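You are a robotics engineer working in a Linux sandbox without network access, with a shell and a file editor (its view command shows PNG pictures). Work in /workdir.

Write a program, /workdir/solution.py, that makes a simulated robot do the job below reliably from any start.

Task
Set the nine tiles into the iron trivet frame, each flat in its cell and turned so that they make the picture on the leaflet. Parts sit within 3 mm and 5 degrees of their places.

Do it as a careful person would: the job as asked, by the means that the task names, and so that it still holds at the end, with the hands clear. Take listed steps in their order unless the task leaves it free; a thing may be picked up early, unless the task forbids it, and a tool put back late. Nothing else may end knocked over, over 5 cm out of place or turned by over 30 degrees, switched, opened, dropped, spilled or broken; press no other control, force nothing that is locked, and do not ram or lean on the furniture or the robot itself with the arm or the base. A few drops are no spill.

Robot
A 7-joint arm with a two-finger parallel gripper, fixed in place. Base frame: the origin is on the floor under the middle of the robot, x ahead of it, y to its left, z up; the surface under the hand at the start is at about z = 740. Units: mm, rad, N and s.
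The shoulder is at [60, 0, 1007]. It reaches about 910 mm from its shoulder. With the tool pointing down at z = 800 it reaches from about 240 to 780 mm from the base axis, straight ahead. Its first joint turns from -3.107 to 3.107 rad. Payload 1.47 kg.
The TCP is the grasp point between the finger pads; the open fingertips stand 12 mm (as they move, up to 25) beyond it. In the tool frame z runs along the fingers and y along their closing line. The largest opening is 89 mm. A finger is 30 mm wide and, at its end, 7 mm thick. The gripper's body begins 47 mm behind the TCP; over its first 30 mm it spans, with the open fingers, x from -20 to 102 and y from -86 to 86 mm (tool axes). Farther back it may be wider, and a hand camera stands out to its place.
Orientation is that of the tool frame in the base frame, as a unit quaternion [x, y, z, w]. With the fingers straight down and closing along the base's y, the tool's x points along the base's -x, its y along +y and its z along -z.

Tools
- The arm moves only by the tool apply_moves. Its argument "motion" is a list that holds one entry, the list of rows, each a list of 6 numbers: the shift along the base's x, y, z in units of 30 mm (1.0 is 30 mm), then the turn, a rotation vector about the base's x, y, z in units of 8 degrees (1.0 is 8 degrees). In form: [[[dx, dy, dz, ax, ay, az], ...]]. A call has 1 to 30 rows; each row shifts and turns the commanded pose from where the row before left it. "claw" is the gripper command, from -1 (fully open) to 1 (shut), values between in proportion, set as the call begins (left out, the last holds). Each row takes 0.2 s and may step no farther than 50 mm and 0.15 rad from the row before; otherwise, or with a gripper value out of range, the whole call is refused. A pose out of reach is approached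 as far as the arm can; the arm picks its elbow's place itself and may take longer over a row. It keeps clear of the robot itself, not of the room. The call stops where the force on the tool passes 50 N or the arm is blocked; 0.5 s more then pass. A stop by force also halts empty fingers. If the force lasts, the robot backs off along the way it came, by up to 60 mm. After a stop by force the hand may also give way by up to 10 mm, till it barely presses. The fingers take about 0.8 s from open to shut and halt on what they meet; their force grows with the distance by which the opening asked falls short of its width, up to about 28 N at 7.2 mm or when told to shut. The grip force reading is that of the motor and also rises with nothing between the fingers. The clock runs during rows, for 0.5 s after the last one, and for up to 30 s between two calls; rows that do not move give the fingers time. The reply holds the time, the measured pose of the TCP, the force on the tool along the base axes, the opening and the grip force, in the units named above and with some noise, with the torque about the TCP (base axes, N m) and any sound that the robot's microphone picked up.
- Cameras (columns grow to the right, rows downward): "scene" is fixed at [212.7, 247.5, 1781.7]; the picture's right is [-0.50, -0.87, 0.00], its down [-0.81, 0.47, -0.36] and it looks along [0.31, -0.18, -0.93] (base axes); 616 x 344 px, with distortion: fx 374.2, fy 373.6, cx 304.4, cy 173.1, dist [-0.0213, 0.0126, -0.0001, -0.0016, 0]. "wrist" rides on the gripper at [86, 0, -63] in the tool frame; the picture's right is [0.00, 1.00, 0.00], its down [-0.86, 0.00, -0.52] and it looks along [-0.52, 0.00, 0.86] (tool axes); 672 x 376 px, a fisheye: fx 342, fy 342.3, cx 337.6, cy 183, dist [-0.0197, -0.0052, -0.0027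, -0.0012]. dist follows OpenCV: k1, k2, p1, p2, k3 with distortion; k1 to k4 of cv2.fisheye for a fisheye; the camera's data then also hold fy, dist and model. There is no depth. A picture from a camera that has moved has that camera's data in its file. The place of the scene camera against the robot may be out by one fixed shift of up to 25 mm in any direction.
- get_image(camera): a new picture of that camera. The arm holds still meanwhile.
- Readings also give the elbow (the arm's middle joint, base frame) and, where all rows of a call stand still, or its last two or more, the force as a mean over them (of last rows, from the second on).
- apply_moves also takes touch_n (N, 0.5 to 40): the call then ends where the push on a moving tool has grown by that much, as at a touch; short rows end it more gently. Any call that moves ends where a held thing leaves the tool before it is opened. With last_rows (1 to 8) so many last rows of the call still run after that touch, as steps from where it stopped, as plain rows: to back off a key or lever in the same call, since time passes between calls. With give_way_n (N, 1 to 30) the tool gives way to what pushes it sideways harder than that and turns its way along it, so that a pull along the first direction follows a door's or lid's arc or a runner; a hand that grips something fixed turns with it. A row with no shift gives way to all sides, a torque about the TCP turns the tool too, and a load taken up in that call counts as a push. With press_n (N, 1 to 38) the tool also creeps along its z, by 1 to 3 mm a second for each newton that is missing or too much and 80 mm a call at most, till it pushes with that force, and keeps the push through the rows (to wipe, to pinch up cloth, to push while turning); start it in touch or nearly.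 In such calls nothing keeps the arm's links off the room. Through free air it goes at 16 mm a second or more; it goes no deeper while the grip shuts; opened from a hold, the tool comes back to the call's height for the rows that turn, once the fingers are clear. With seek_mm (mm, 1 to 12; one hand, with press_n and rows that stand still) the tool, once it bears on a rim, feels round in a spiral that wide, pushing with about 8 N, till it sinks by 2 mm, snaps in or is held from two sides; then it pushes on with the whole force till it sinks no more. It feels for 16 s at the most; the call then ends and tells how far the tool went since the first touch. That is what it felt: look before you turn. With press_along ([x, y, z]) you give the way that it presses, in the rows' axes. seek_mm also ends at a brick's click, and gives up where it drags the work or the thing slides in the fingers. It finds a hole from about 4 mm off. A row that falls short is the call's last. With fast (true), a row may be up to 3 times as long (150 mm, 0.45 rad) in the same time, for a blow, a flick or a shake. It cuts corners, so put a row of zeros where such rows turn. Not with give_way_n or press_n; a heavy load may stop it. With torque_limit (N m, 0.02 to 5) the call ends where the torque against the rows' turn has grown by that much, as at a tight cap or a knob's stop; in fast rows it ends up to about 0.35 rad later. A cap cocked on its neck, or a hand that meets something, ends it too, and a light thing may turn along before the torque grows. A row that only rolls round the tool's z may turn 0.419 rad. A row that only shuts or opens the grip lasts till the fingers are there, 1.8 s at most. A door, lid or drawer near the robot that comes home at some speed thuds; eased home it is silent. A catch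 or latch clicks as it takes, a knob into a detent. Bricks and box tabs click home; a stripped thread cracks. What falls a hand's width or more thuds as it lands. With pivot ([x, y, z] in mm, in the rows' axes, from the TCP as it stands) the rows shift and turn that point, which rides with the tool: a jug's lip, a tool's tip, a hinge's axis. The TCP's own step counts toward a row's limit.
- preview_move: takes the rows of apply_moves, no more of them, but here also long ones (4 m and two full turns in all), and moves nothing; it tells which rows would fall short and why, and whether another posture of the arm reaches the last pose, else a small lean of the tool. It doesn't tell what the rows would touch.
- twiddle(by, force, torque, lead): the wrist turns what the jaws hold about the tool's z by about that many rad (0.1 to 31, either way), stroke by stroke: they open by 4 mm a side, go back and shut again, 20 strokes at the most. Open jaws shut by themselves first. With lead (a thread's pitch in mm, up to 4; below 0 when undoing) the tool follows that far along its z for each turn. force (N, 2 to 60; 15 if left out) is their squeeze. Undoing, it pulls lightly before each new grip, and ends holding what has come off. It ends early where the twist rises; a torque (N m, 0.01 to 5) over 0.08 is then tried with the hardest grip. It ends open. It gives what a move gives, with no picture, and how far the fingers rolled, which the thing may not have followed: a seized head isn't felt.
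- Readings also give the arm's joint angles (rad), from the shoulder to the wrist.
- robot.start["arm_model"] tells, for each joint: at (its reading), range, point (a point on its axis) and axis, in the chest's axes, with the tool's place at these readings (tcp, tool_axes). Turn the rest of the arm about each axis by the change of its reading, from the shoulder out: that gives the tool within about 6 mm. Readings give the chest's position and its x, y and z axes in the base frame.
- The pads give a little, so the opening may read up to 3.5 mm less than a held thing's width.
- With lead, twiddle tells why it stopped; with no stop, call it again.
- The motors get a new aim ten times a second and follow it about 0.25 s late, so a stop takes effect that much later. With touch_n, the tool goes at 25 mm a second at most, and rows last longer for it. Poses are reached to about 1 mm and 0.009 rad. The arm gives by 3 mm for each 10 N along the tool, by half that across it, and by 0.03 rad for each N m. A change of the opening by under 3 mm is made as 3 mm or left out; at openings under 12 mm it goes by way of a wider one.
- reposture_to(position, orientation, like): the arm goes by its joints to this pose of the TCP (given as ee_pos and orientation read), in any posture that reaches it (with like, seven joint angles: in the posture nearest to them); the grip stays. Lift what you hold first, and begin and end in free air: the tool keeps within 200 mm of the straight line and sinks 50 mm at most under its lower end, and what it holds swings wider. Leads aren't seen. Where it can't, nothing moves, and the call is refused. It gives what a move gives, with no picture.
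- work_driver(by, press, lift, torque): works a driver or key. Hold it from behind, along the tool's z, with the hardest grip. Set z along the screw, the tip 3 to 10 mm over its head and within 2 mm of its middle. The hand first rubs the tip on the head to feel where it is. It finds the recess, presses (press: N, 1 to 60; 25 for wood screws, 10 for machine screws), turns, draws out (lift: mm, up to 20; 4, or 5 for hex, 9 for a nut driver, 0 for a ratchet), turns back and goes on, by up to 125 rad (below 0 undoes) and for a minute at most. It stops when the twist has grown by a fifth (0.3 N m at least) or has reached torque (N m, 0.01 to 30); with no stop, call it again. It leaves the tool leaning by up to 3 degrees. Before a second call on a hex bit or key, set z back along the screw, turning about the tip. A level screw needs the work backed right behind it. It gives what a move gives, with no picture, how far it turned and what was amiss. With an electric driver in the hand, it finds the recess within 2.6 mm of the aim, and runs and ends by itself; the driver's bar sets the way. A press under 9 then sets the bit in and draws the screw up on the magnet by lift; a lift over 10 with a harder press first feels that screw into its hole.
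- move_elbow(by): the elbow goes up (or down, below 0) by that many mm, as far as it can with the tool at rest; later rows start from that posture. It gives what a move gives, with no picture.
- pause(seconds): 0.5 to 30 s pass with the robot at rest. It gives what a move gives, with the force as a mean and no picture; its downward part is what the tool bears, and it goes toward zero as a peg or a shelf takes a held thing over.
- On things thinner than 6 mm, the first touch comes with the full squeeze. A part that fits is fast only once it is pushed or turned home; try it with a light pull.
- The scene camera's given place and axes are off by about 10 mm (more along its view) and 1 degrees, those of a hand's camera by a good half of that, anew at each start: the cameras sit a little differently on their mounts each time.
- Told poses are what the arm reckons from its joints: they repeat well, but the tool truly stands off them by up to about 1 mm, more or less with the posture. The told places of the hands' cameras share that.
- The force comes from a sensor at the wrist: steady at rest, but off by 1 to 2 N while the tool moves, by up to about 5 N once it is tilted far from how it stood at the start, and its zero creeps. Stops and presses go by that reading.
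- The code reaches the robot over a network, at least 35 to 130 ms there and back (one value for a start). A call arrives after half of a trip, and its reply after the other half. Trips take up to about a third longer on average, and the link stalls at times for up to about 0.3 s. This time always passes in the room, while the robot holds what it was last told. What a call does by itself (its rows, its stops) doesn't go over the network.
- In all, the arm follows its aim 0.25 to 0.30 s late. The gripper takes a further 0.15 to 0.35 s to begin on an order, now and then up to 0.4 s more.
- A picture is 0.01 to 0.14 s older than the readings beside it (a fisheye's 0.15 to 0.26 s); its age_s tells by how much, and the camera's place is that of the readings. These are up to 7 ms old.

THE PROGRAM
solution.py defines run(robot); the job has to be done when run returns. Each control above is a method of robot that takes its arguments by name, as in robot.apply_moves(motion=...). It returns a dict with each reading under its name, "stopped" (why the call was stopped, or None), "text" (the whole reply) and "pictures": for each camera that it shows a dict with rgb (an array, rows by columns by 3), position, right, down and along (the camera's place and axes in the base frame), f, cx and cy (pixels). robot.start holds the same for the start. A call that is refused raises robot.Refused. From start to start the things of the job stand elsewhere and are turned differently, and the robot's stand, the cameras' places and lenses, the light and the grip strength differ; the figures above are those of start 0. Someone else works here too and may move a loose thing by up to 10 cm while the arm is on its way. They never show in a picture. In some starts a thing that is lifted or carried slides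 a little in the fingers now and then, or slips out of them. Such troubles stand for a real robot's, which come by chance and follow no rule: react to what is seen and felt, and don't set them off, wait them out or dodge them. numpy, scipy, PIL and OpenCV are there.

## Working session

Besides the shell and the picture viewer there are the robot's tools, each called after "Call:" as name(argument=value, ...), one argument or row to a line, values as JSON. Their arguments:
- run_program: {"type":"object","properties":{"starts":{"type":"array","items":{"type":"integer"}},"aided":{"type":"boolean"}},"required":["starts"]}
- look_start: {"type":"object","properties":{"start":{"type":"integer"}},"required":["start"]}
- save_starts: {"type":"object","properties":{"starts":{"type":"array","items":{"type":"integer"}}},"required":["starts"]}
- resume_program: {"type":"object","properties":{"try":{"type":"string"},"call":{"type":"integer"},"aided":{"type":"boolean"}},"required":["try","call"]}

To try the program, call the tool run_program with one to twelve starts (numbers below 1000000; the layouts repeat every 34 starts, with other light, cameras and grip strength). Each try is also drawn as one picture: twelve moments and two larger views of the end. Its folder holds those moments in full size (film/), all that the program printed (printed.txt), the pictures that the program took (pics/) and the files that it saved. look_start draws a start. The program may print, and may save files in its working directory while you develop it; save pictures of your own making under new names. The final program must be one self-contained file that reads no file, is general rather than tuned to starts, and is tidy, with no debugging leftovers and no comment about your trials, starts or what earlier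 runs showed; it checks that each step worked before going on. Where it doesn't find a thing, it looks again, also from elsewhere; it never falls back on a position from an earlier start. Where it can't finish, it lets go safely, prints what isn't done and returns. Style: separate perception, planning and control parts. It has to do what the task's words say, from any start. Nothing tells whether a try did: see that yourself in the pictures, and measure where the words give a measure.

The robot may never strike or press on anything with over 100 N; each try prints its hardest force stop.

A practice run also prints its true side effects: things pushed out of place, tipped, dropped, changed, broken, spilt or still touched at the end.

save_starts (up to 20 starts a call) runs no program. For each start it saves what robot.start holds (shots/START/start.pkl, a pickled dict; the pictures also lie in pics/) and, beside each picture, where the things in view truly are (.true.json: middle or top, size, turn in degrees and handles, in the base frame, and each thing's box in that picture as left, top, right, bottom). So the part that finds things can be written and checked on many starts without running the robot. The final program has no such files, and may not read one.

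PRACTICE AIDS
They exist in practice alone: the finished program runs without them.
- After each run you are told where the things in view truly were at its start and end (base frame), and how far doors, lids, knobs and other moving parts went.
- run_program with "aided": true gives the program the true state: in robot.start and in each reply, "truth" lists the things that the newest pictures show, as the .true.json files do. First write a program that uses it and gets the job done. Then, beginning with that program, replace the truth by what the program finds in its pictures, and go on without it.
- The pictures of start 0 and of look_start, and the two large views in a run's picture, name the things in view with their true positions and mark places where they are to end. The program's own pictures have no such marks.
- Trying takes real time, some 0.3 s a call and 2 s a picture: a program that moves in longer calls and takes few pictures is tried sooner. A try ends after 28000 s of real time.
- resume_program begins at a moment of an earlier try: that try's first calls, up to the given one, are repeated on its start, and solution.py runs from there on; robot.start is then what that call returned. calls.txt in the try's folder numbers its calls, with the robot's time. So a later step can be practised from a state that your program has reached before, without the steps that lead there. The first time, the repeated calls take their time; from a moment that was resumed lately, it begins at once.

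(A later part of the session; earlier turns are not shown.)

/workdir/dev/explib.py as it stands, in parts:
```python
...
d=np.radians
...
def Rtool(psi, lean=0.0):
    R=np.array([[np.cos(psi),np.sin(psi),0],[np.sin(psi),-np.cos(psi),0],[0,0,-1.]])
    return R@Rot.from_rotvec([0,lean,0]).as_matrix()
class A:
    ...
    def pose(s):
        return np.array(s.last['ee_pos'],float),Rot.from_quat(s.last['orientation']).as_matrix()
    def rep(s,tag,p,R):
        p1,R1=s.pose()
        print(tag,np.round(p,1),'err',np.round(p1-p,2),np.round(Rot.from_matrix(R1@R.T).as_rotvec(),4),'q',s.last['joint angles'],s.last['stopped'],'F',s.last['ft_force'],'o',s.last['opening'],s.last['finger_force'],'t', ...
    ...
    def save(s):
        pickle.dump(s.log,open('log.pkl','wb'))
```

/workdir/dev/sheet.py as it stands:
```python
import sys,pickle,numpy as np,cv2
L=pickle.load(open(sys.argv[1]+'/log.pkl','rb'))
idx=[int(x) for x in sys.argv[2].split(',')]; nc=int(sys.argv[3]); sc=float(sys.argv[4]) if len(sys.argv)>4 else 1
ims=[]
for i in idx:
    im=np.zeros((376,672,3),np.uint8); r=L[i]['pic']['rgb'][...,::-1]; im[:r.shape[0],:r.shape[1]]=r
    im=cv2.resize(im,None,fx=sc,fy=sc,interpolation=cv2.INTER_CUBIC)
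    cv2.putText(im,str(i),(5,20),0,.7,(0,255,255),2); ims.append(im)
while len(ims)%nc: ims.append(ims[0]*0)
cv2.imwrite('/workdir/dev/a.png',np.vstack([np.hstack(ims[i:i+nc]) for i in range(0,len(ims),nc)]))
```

Call:
run_program(
  starts=[0],
)

```text
start 0: the program ran to its end; ended at 67 s after 54 calls; force stops 3, the hardest at 103 N; side effects: none; picture: runs/006_start0/film.png
truly, at the start (base frame, mm): sunflower tile middle [711.0, 350.0, 745.0], turned 1.0 degrees; petal tile middle [372.0, -362.0, 745.0], turned -162.0 degrees; petal tile middle [393.0, 111.0, 745.0], turned -125.0 degrees; petal tile middle [571.0, -461.0, 745.0], turned -89.0 degrees; petal tile middle [542.0, 303.0, 745.0], turned -133.0 degrees; leaf tile middle [564.0, 160.0, 745.0], turned 106.0 degrees; leaf tile middle [529.0, -188.0, 745.0], turned 54.0 degrees; leaf tile middle [501.0, -356.0, 745.0], turned -67.0 degrees; leaf tile middle [642.0, -390.0, 745.0], turned -85.0 degrees; iron trivet frame middle [555.0, 0.0, 751.0], turned -90.0 degrees; leaflet middle [813.0, -125.0, 873.0], turned -90.0 degrees
truly, at the end (base frame, mm): sunflower tile middle [711.0, 350.0, 745.0], turned 1.0 degrees; petal tile middle [372.0, -362.0, 745.0], turned -162.0 degrees; petal tile middle [555.0, 0.0, 763.0], turned -180.0 degrees; petal tile middle [571.0, -461.0, 745.0], turned -89.0 degrees; petal tile middle [542.0, 303.0, 745.0], turned -133.0 degrees; leaf tile middle [564.0, 160.0, 745.0], turned 106.0 degrees; leaf tile middle [529.0, -190.0, 745.0], turned 56.0 degrees; leaf tile middle [501.0, -356.0, 745.0], turned -67.0 degrees; leaf tile middle [642.0, -390.0, 745.0], turned -85.0 degrees; iron trivet frame middle [555.0, 0.0, 751.0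], turned -90.0 degrees; leaflet middle [813.0, -125.0, 873.0], turned -90.0 degrees
0.004  0.004] q [2.36, -0.862, -1.817, 2.178, -1.049, 1.018, 1.152] None F [0.2, -0.1, 0.0] o 0.0 21.0 t 44.4
go [480 200 775] err [ 0.3  0.  -0.6] [ 0.    -0.002  0.004] q [2.393, -0.888, -1.876, 2.175, -1.091, 0.986, 1.169] None F [-0.1, 0.0, 0.1] o 0.0 21.4 t 45.2
go [480 200 755] err [ 0.7 -0.3  9.5] [ 0.    -0.004  0.004] q [2.409, -0.901, -1.904, 2.175, -1.114, 0.97, 1.178] stopped in row 13: the force on the tool changed by as much as was asked; the commanded pose now lies on the row's line, as far along as the tool got F [0.1, -0.2, 0.5] o 0.0 21.8 t 48.3
TOUCH [480.7, 199.7, 764.5]
go [480 200 775] err [-0.4 -0.3 -0.2] [ 0.006  0.004 -0.006] q [2.389, -0.888, -1.874, 2.175, -1.082, 0.986, 1.169] None F [0.0, 0.2, 0.1] o 0.0 22.0 t 49.0
go [450 150 820] err [-0.4  0.5 -0.3] [-0.004  0.     0.002] q [2.068, -0.787, -1.639, 2.344, -0.986, 1.019, 1.07] None F [0.1, -0.1, -0.2] o 67.2 0.0 t 50.6
go [393 111 800] err [-0.2  0.1  1.2] [ 0.0018 -0.0035  0.0005] q [1.801, -0.967, -1.515, 2.571, -1.176, 1.098, 0.194] None F [-0.1, 0.0, 0.0] o 67.2 0.1 t 52.5
go [393 111 770] err [ 0.   0.2 -0.5] [-0.0019  0.008  -0.0013] q [1.88, -0.958, -1.646, 2.56, -1.248, 1.037, 0.223] None F [-0.2, -0.2, 0.3] o 67.2 0.0 t 53.6
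go [393 111 770] err [ 0.5 -0.5 -0.3] [ 0.0018 -0.0035 -0.0013] q [1.868, -0.97, -1.641, 2.569, -1.271, 1.037, 0.232] None F [-0.2, 0.0, 0.0] o 49.9 28.6 t 56.0
go [393 111 815] err [-0.2  0.3  0.8] [-0.0001  0.0045 -0.0013] q [1.78, -0.955, -1.463, 2.56, -1.117, 1.124, 0.169] None F [0.0, 0.0, -0.6] o 49.9 27.9 t 57.2
go [555   0 815] err [ 0.7  0.2 -0.9] [-0.006  0.004  0.002] q [1.983, -0.92, -1.798, 2.044, -1.04, 1.126, 0.681] None F [0.1, -0.1, -0.3] o 49.9 27.6 t 59.4
go [555   0 797] err [-0.7 -0.3  0.2] [0.002 0.    0.002] q [1.99, -0.939, -1.834, 2.058, -1.072, 1.091, 0.693] None F [0.2, -0.1, -0.1] o 49.9 28.3 t 60.5
go [555   0 778] err [-0.3  0.1  9.6] [-0.002 -0.004  0.002] q [2.004, -0.948, -1.857, 2.059, -1.094, 1.073, 0.705] stopped in row 13: the force on the tool changed by as much as was asked; the commanded pose now lies on the row's line, as far along as the tool got F [-0.1, -0.4, 0.2] o 49.9 28.1 t 63.7
claw -0.35 [5.547e+02 1.000e-01 7.876e+02] err [0. 0. 0.] [0. 0. 0.] q [2.004, -0.948, -1.857, 2.059, -1.094, 1.073, 0.705] None F [0.0, -0.1, 0.0] o 60.0 0.1 t 65.7
go [555   0 830] err [-0.5 -0.   0.5] [-0.002 -0.006 -0.006] q [1.953, -0.894, -1.761, 2.051, -1.009, 1.134, 0.675] None F [-0.2, -0.1, -0.2] o 60.0 0.1 t 66.5
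```

```bash
cd /workdir; cut -c1-330 runs/006_start0/printed.txt | sed 's/; the commanded pose.*got/ /' | grep -E 'TOUCH|stopped|short' | cut -c1-250; head -14 runs/006_start0/printed.txt | cut -c1-150; python3 dev/sheet.py runs/006_start0 1,3,7,4,5,8,9,10,11,13,14,16 3
```

```text
go [ 495.8 -163.8  732.6] err [-12.35  16.54  24.77] [0.0737 0.0969 0.0188] q [0.284, 0.382, -0.75, 2.536, -1.018, -0.192, 1.281] stopped in row 5: the force on the tool passed its limit at 103 N (the readings are from after the stop); the commanded 
go [ 359.3 -322.9  732.6] err [65.7  73.71 25.47] [ 0.0294 -0.0399  0.2807] q [0.438, 0.616, -1.11, 2.642, -0.771, -0.464, 1.349] stopped in row 5: the force on the tool passed its limit at 59 N (the readings are from after the stop); the commanded p
go [669.9 349.3 732.6] err [-29.21 -99.38  25.67] [-2.000e-04  2.700e-03  3.966e-01] q [2.744, -0.92, -2.32, 1.861, -1.632, 0.415, 1.11] stopped in row 11: the force on the tool passed its limit at 77 N (the readings are from after the stop); the com
go [555   0 770] err [-0.1 -0.4 12.3] [ 0.    -0.004  0.   ] q [2.014, -0.944, -1.878, 2.059, -1.093, 1.056, 0.703] stopped in row 15: the force on the tool changed by as much as was asked  F [-0.2, 0.1, 0.3] o 0.0 21.5 t 32.8
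TOUCH [554.9, -0.4, 782.3]
go [555  27 770] err [-0.2  0.4 17.2] [-0.002  0.006  0.004] q [2.075, -0.937, -1.873, 2.047, -1.07, 1.072, 0.744] stopped in row 11: the force on the tool changed by as much as was asked  F [-0.2, 0.0, 0.5] o 0.0 22.0 t 37.1
TOUCH [554.8, 27.4, 787.2]
go [555  87 770] err [ 0.9  0.4 17.6] [ 0.002  0.    -0.002] q [2.213, -0.939, -1.887, 2.025, -1.066, 1.065, 0.86] stopped in row 10: the force on the tool changed by as much as was asked  F [0.1, -0.1, 0.1] o 0.0 21.0 t 41.4
TOUCH [555.9, 87.4, 787.6]
go [480 200 755] err [ 0.7 -0.3  9.5] [ 0.    -0.004  0.004] q [2.409, -0.901, -1.904, 2.175, -1.114, 0.97, 1.178] stopped in row 13: the force on the tool changed by as much as was asked  F [0.1, -0.2, 0.5] o 0.0 21.8 t 48.3
TOUCH [480.7, 199.7, 764.5]
go [555   0 778] err [-0.3  0.1  9.6] [-0.002 -0.004  0.002] q [2.004, -0.948, -1.857, 2.059, -1.094, 1.073, 0.705] stopped in row 13: the force on the tool changed by as much as was asked  F [-0.1, -0.4, 0.2] o 49.9 28.1 t 63.7
like [-0.25 -0.13  0.    2.39 -0.    0.88  0.27]
jump [ 450 -100  900] err [ 0.2  0.5 -0.1] [-0.0033  0.003  -0.0047] q [-0.236, -0.134, -0.012, 2.393, -0.007, 0.883, 0.283] None F [0.2, 0.0, 0.1] o 
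go [ 495.8 -163.8  732.6] err [-12.35  16.54  24.77] [0.0737 0.0969 0.0188] q [0.284, 0.382, -0.75, 2.536, -1.018, -0.192, 1.281] stopped in row 5: th
go [ 495.8 -163.8  762.6] err [ 0.05 -0.86  0.37] [ 0.0013 -0.0001  0.0022] q [0.585, 0.602, -1.056, 2.557, -0.845, -0.435, 1.271] None F [0.2, -0.2, 
go [ 359.3 -322.9  732.6] err [65.7  73.71 25.47] [ 0.0294 -0.0399  0.2807] q [0.438, 0.616, -1.11, 2.642, -0.771, -0.464, 1.349] stopped in row 5: th
go [ 359.3 -322.9  762.6] err [ 1.5   0.81 -1.03] [-0.0076 -0.0046  0.0022] q [0.319, 0.609, -1.15, 2.649, -0.71, -0.36, 1.374] None F [0.1, 0.0, -0.1
go [480   0 900] err [-0.2 -0.2 -1.1] [-0.004  0.006  0.002] q [1.314, -0.258, -1.274, 2.321, -0.314, 0.929, 0.243] None F [0.1, 0.0, 0.1] o 88.8 0.0 
go [513.9   0.  834.6] err [ 0.2  -0.1   0.37] [ 0.0011 -0.0039 -0.0039] q [1.58, -0.433, -1.754, 2.529, -1.676, 0.267, 1.299] None F [0.4, -0.1, 0.2]
go [555   0 900] err [-0.2  0.1 -0.6] [-0.0014  0.0042  0.    ] q [1.895, -0.864, -1.599, 1.981, -0.911, 1.293, -0.944] None F [-0.1, 0.1, 0.1] o 88.8
go [555.  -41.1 834.6] err [ 0.4  -0.3   0.07] [ 0.0027 -0.0048  0.0016] q [1.691, -1.267, -1.684, 1.96, -0.798, 1.145, -1.279] None F [-0.2, 0.0, 0.2
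go [669.9 349.3 732.6] err [-29.21 -99.38  25.67] [-2.000e-04  2.700e-03  3.966e-01] q [2.744, -0.92, -2.32, 1.861, -1.632, 0.415, 1.11] stopped in ro
go [669.9 349.3 762.6] err [-0.91 -0.28 -0.83] [ 0.001  -0.0058  0.0015] q [3.025, -1.141, -2.162, 1.527, -1.681, 0.908, 1.48] None F [0.0, -0.2, 0.4]
go [555   0 850] err [ 0.4 -0.3  0.4] [-0.004  0.002 -0.002] q [1.941, -0.874, -1.721, 2.028, -0.967, 1.178, 0.649] None F [0.0, -0.1, 0.2] o 0.0 20.7
claw 1.00 [ 5.554e+02 -2.000e-01  8.504e+02] err [0. 0. 0.] [0. 0. 0.] q [1.941, -0.874, -1.721, 2.028, -0.967, 1.178, 0.649] None F [-0.1, 0.0, 0.3] 
```

View /workdir/dev/a.png

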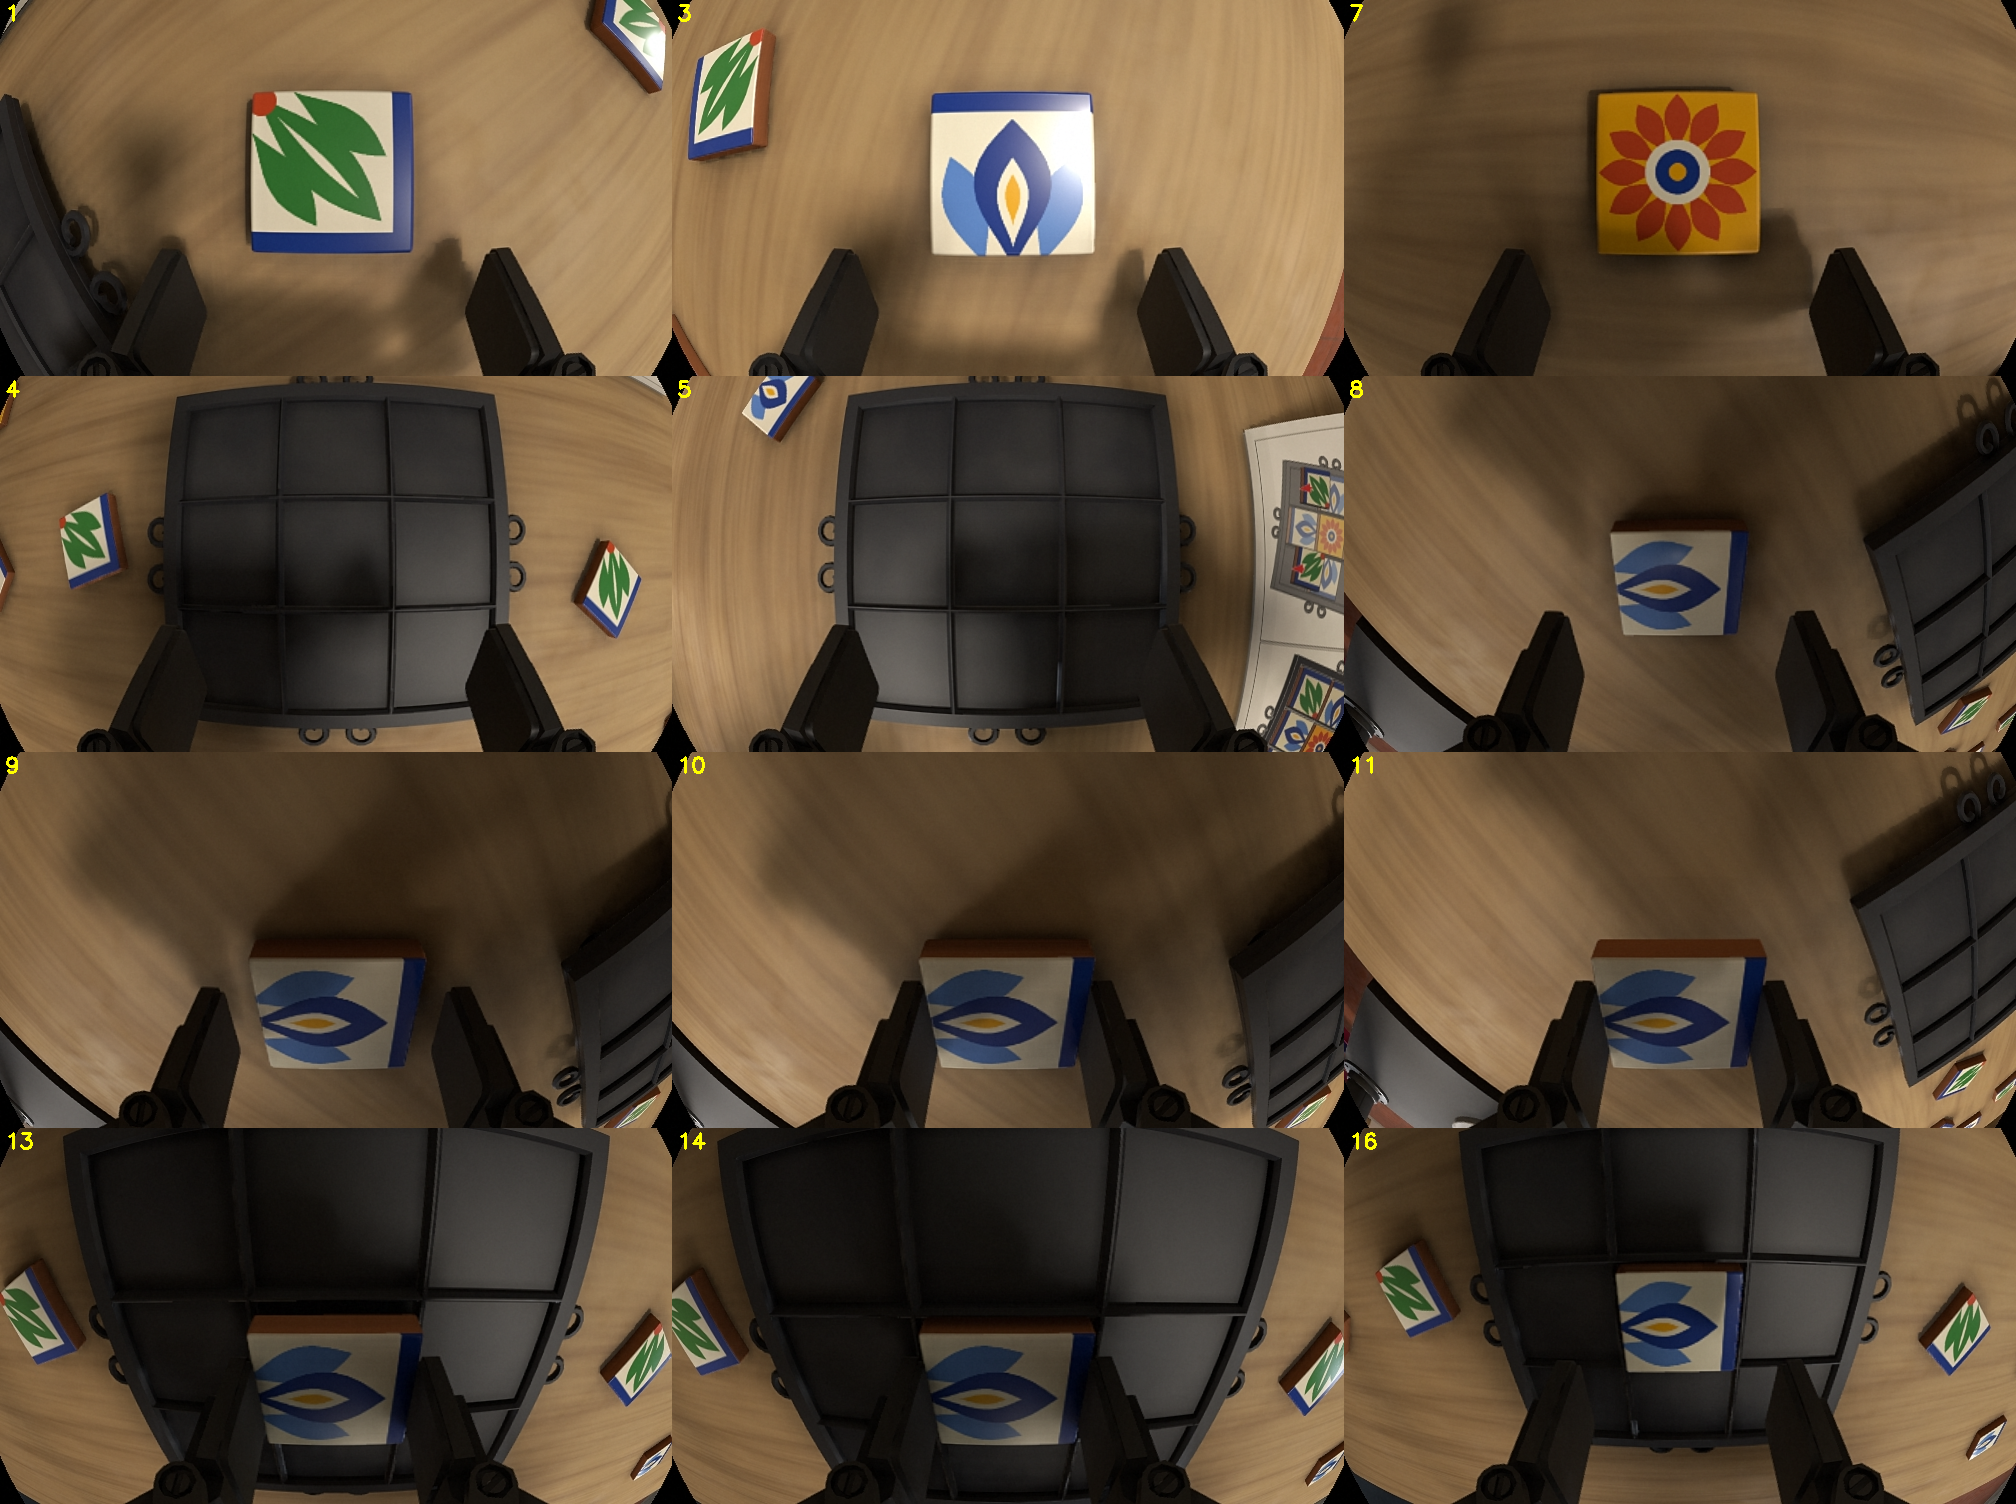

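```bash
cd /workdir; cat > dev/rect.py <<'E'
import pickle,numpy as np,cv2
from scipy.optimize import least_squares
from scipy.spatial.transform import Rotation as Rot
def proj(pic,X):
    r=np.hypot(X[...,0],X[...,1]);th=np.arctan2(r,X[...,2]);k=pic['dist']
    td=th*(1+k[0]*th**2+k[1]*th**4+k[2]*th**6+k[3]*th**8)/np.maximum(r,1e-9)
    return np.stack([pic['f']*td*X[...,0]+pic['cx'],pic['fy']*td*X[...,1]+pic['cy']],-1)
if __name__=='__main__':
  L=pickle.load(open('runs/006_start0/log.pkl','rb'))
  out=[]
  for i,c in [(1,[(251.7,92.0),(412.3,92.2),(411.8,251.8),(252,251.8)]),(3,[(259.8,93),(420.8,93),(421.8,254.3),(260,254.3)]),(7,[(254.2,93.5),(414.3,93.3),(414.5,253.3),(254.5,253.3)])]:
    pic=L[i]['pic']
    M=np.array([[-25,-25,0],[25,-25,0],[25,25,0],[-25,25,0.]])
    x=least_squares(lambda x:np.r_[(proj(pic,Rot.from_rotvec(x[:3]).apply(M)+x[3:])-c).ravel(),100*x[:2]],[0,0,0,0,0,105]).x
    print(x)
    g=(np.arange(600)-299.5)/10;G=np.stack(list(np.meshgrid(g,g))+[np.zeros((600,600))],-1)
    uv=proj(pic,G@Rot.from_rotvec(x[:3]).as_matrix().T+x[3:]).astype(np.float32)
    im=cv2.remap(pic['rgb'],uv[...,0],uv[...,1],cv2.INTER_CUBIC)[...,::-1].copy()
    for k in range(50,600,50):
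        im[k,::6]=(255,0,255);im[::6,k]=(255,0,255)
    out.append(im)
  cv2.imwrite('dev/a.png',np.hstack(out))
E
python3 dev/rect.py
```

```text
[ 4.04824870e-03 -1.85953359e-03  6.31304883e-04 -1.82178487e+00
 -3.55719783e+00  1.02693621e+02]
[ 1.10143422e-03  7.28326011e-04 -1.85043759e-03  9.61796422e-01
 -3.00335478e+00  1.01757394e+02]
[ 2.62516748e-03 -5.47829918e-04 -1.08613239e-03 -1.04367132e+00
 -3.11310135e+00  1.02703590e+02]
```

View /workdir/dev/a.png

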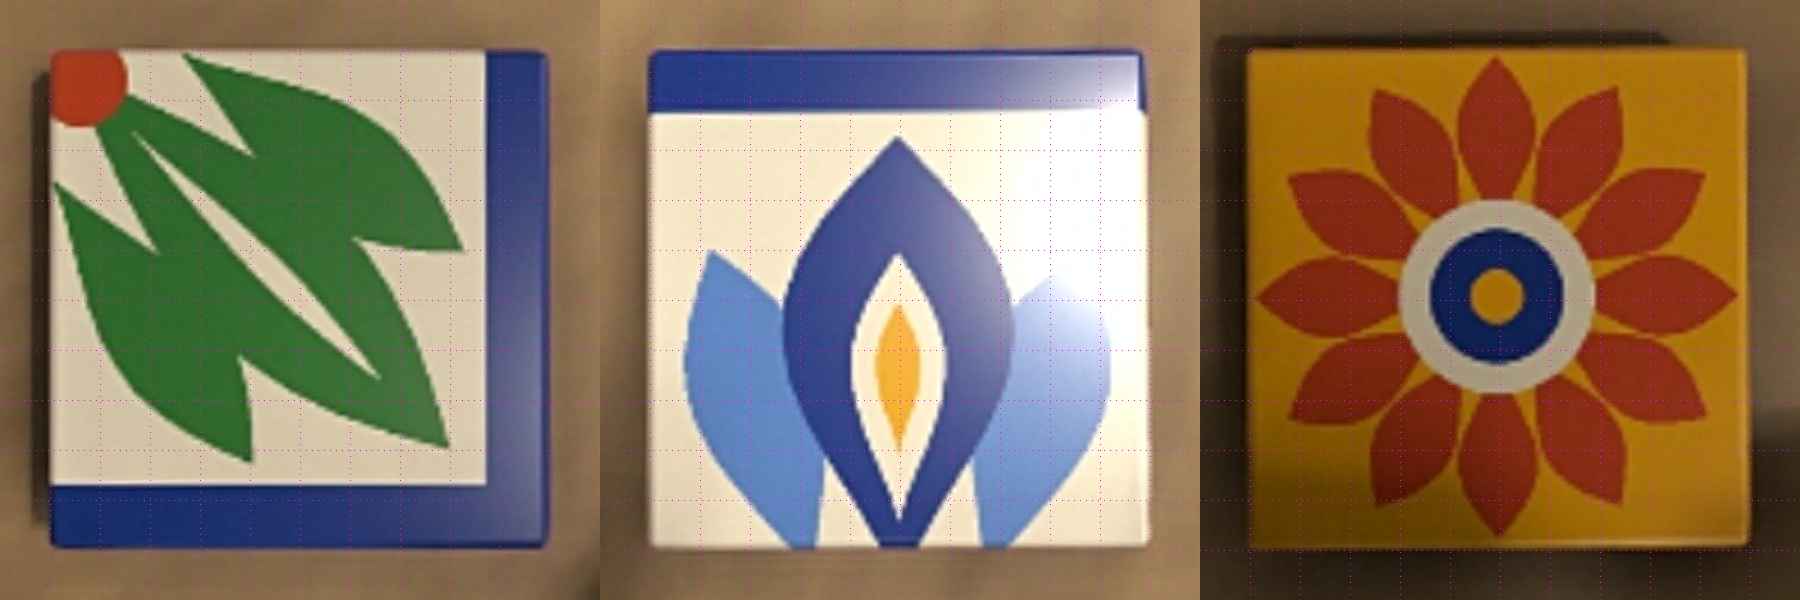

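```bash
cd /workdir; cat dev/explib.py > solution.py; cat >> solution.py <<'E'
class B(A):
    def __init__(s,robot):
        super().__init__(robot); s.cmd=s.pose()
    def go(s,p,R,step=45,astep=.14,hold=0,**kw):
        assert p[2]>768
        p0,R0=s.cmd; dp=np.array(p,float)-p0; rv=Rot.from_matrix(R@R0.T).as_rotvec()
        n=max(1,int(np.ceil(max(np.linalg.norm(dp)/step,np.linalg.norm(rv)/astep))))
        row=list(dp/n/30)+list(np.degrees(rv)/n/8)
        s.last=s.r.apply_moves(motion=[[row]*n+[[0]*6]*hold],**kw)
        s.cmd=(np.array(p,float),R); s.rep('go',p,R)
    def jump(s,p,R):
        super().jump(p,R); s.cmd=(np.array(p,float),R)
def run(robot):
    a=B(robot)
    T=robot.start['truth']
    side=1 if robot.start['ee_pos'][1]>0 else -1
    for i,(x,y) in enumerate([(540,230*side),(590,0),(540,-230*side)]):
        R=Rtool(np.arctan2(y,x-60)*.7,d(30)); p=np.array([x,y,1160])-R@[86,0,-63]
        (a.go if i else a.jump)(p,R); a.pic()
    tiles=[t for t in T if 'tile' in t['name']]
    fr=[t for t in T if 'iron' in t['name']]
    first=True
    for kind in ['sun','petal','leaf']:
        c=[t for t in tiles if t['name'].startswith(kind)]
        t=min(c,key=lambda t:abs(np.hypot(*t['centre'][:2])-540))
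        x,y=t['centre'][:2]
        if not 400<np.hypot(x,y)<700: continue
        b=np.arctan2(y,x-60)
        print('TILE',t['name'],t['centre'],t['yaw'])
        for j,(dp,z,off) in enumerate([(-90,850,40),(-90,790,0),(0,800,-30),(90,790,0),(90,850,40)]):
            R=Rtool(b+d(dp)); p=np.array([x,y,z])+R@[-off,0,0]
            if j==0: a.jump([p[0],p[1],900],R)
            a.go(p,R,hold=1); a.pic(); a.log[-1]['tile']=t
        a.go([x,y,900],R)
    if fr:
        x,y=fr[0]['centre'][:2]
        a.jump([x-50,y,900],Rtool(d(90)))
        for psi,z,dx,dy in [(90,860,0,0),(90,805,-54,54),(90,805,54,-54),(0,805,0,0),(-90,805,54,54),(-90,805,-54,0),(-90,860,0,0)]:
            a.go([x+dx,y+dy,z],Rtool(d(psi)),hold=1); a.pic(); a.log[-1]['frame']=fr[0]
        R=Rtool(d(-90))
        for dx,dy,z in [(0,0,805),(0,0,805),(.5,0,805),(1,0,805),(1,.5,805),(1,1,805),(0,0,805),(0,0,800),(0,0,795),(0,0,790)]:
            a.go([x+dx,y+dy,z],R,step=45 if z==805 else 2.5)
    a.save()
E
```

```text
(no output)
```

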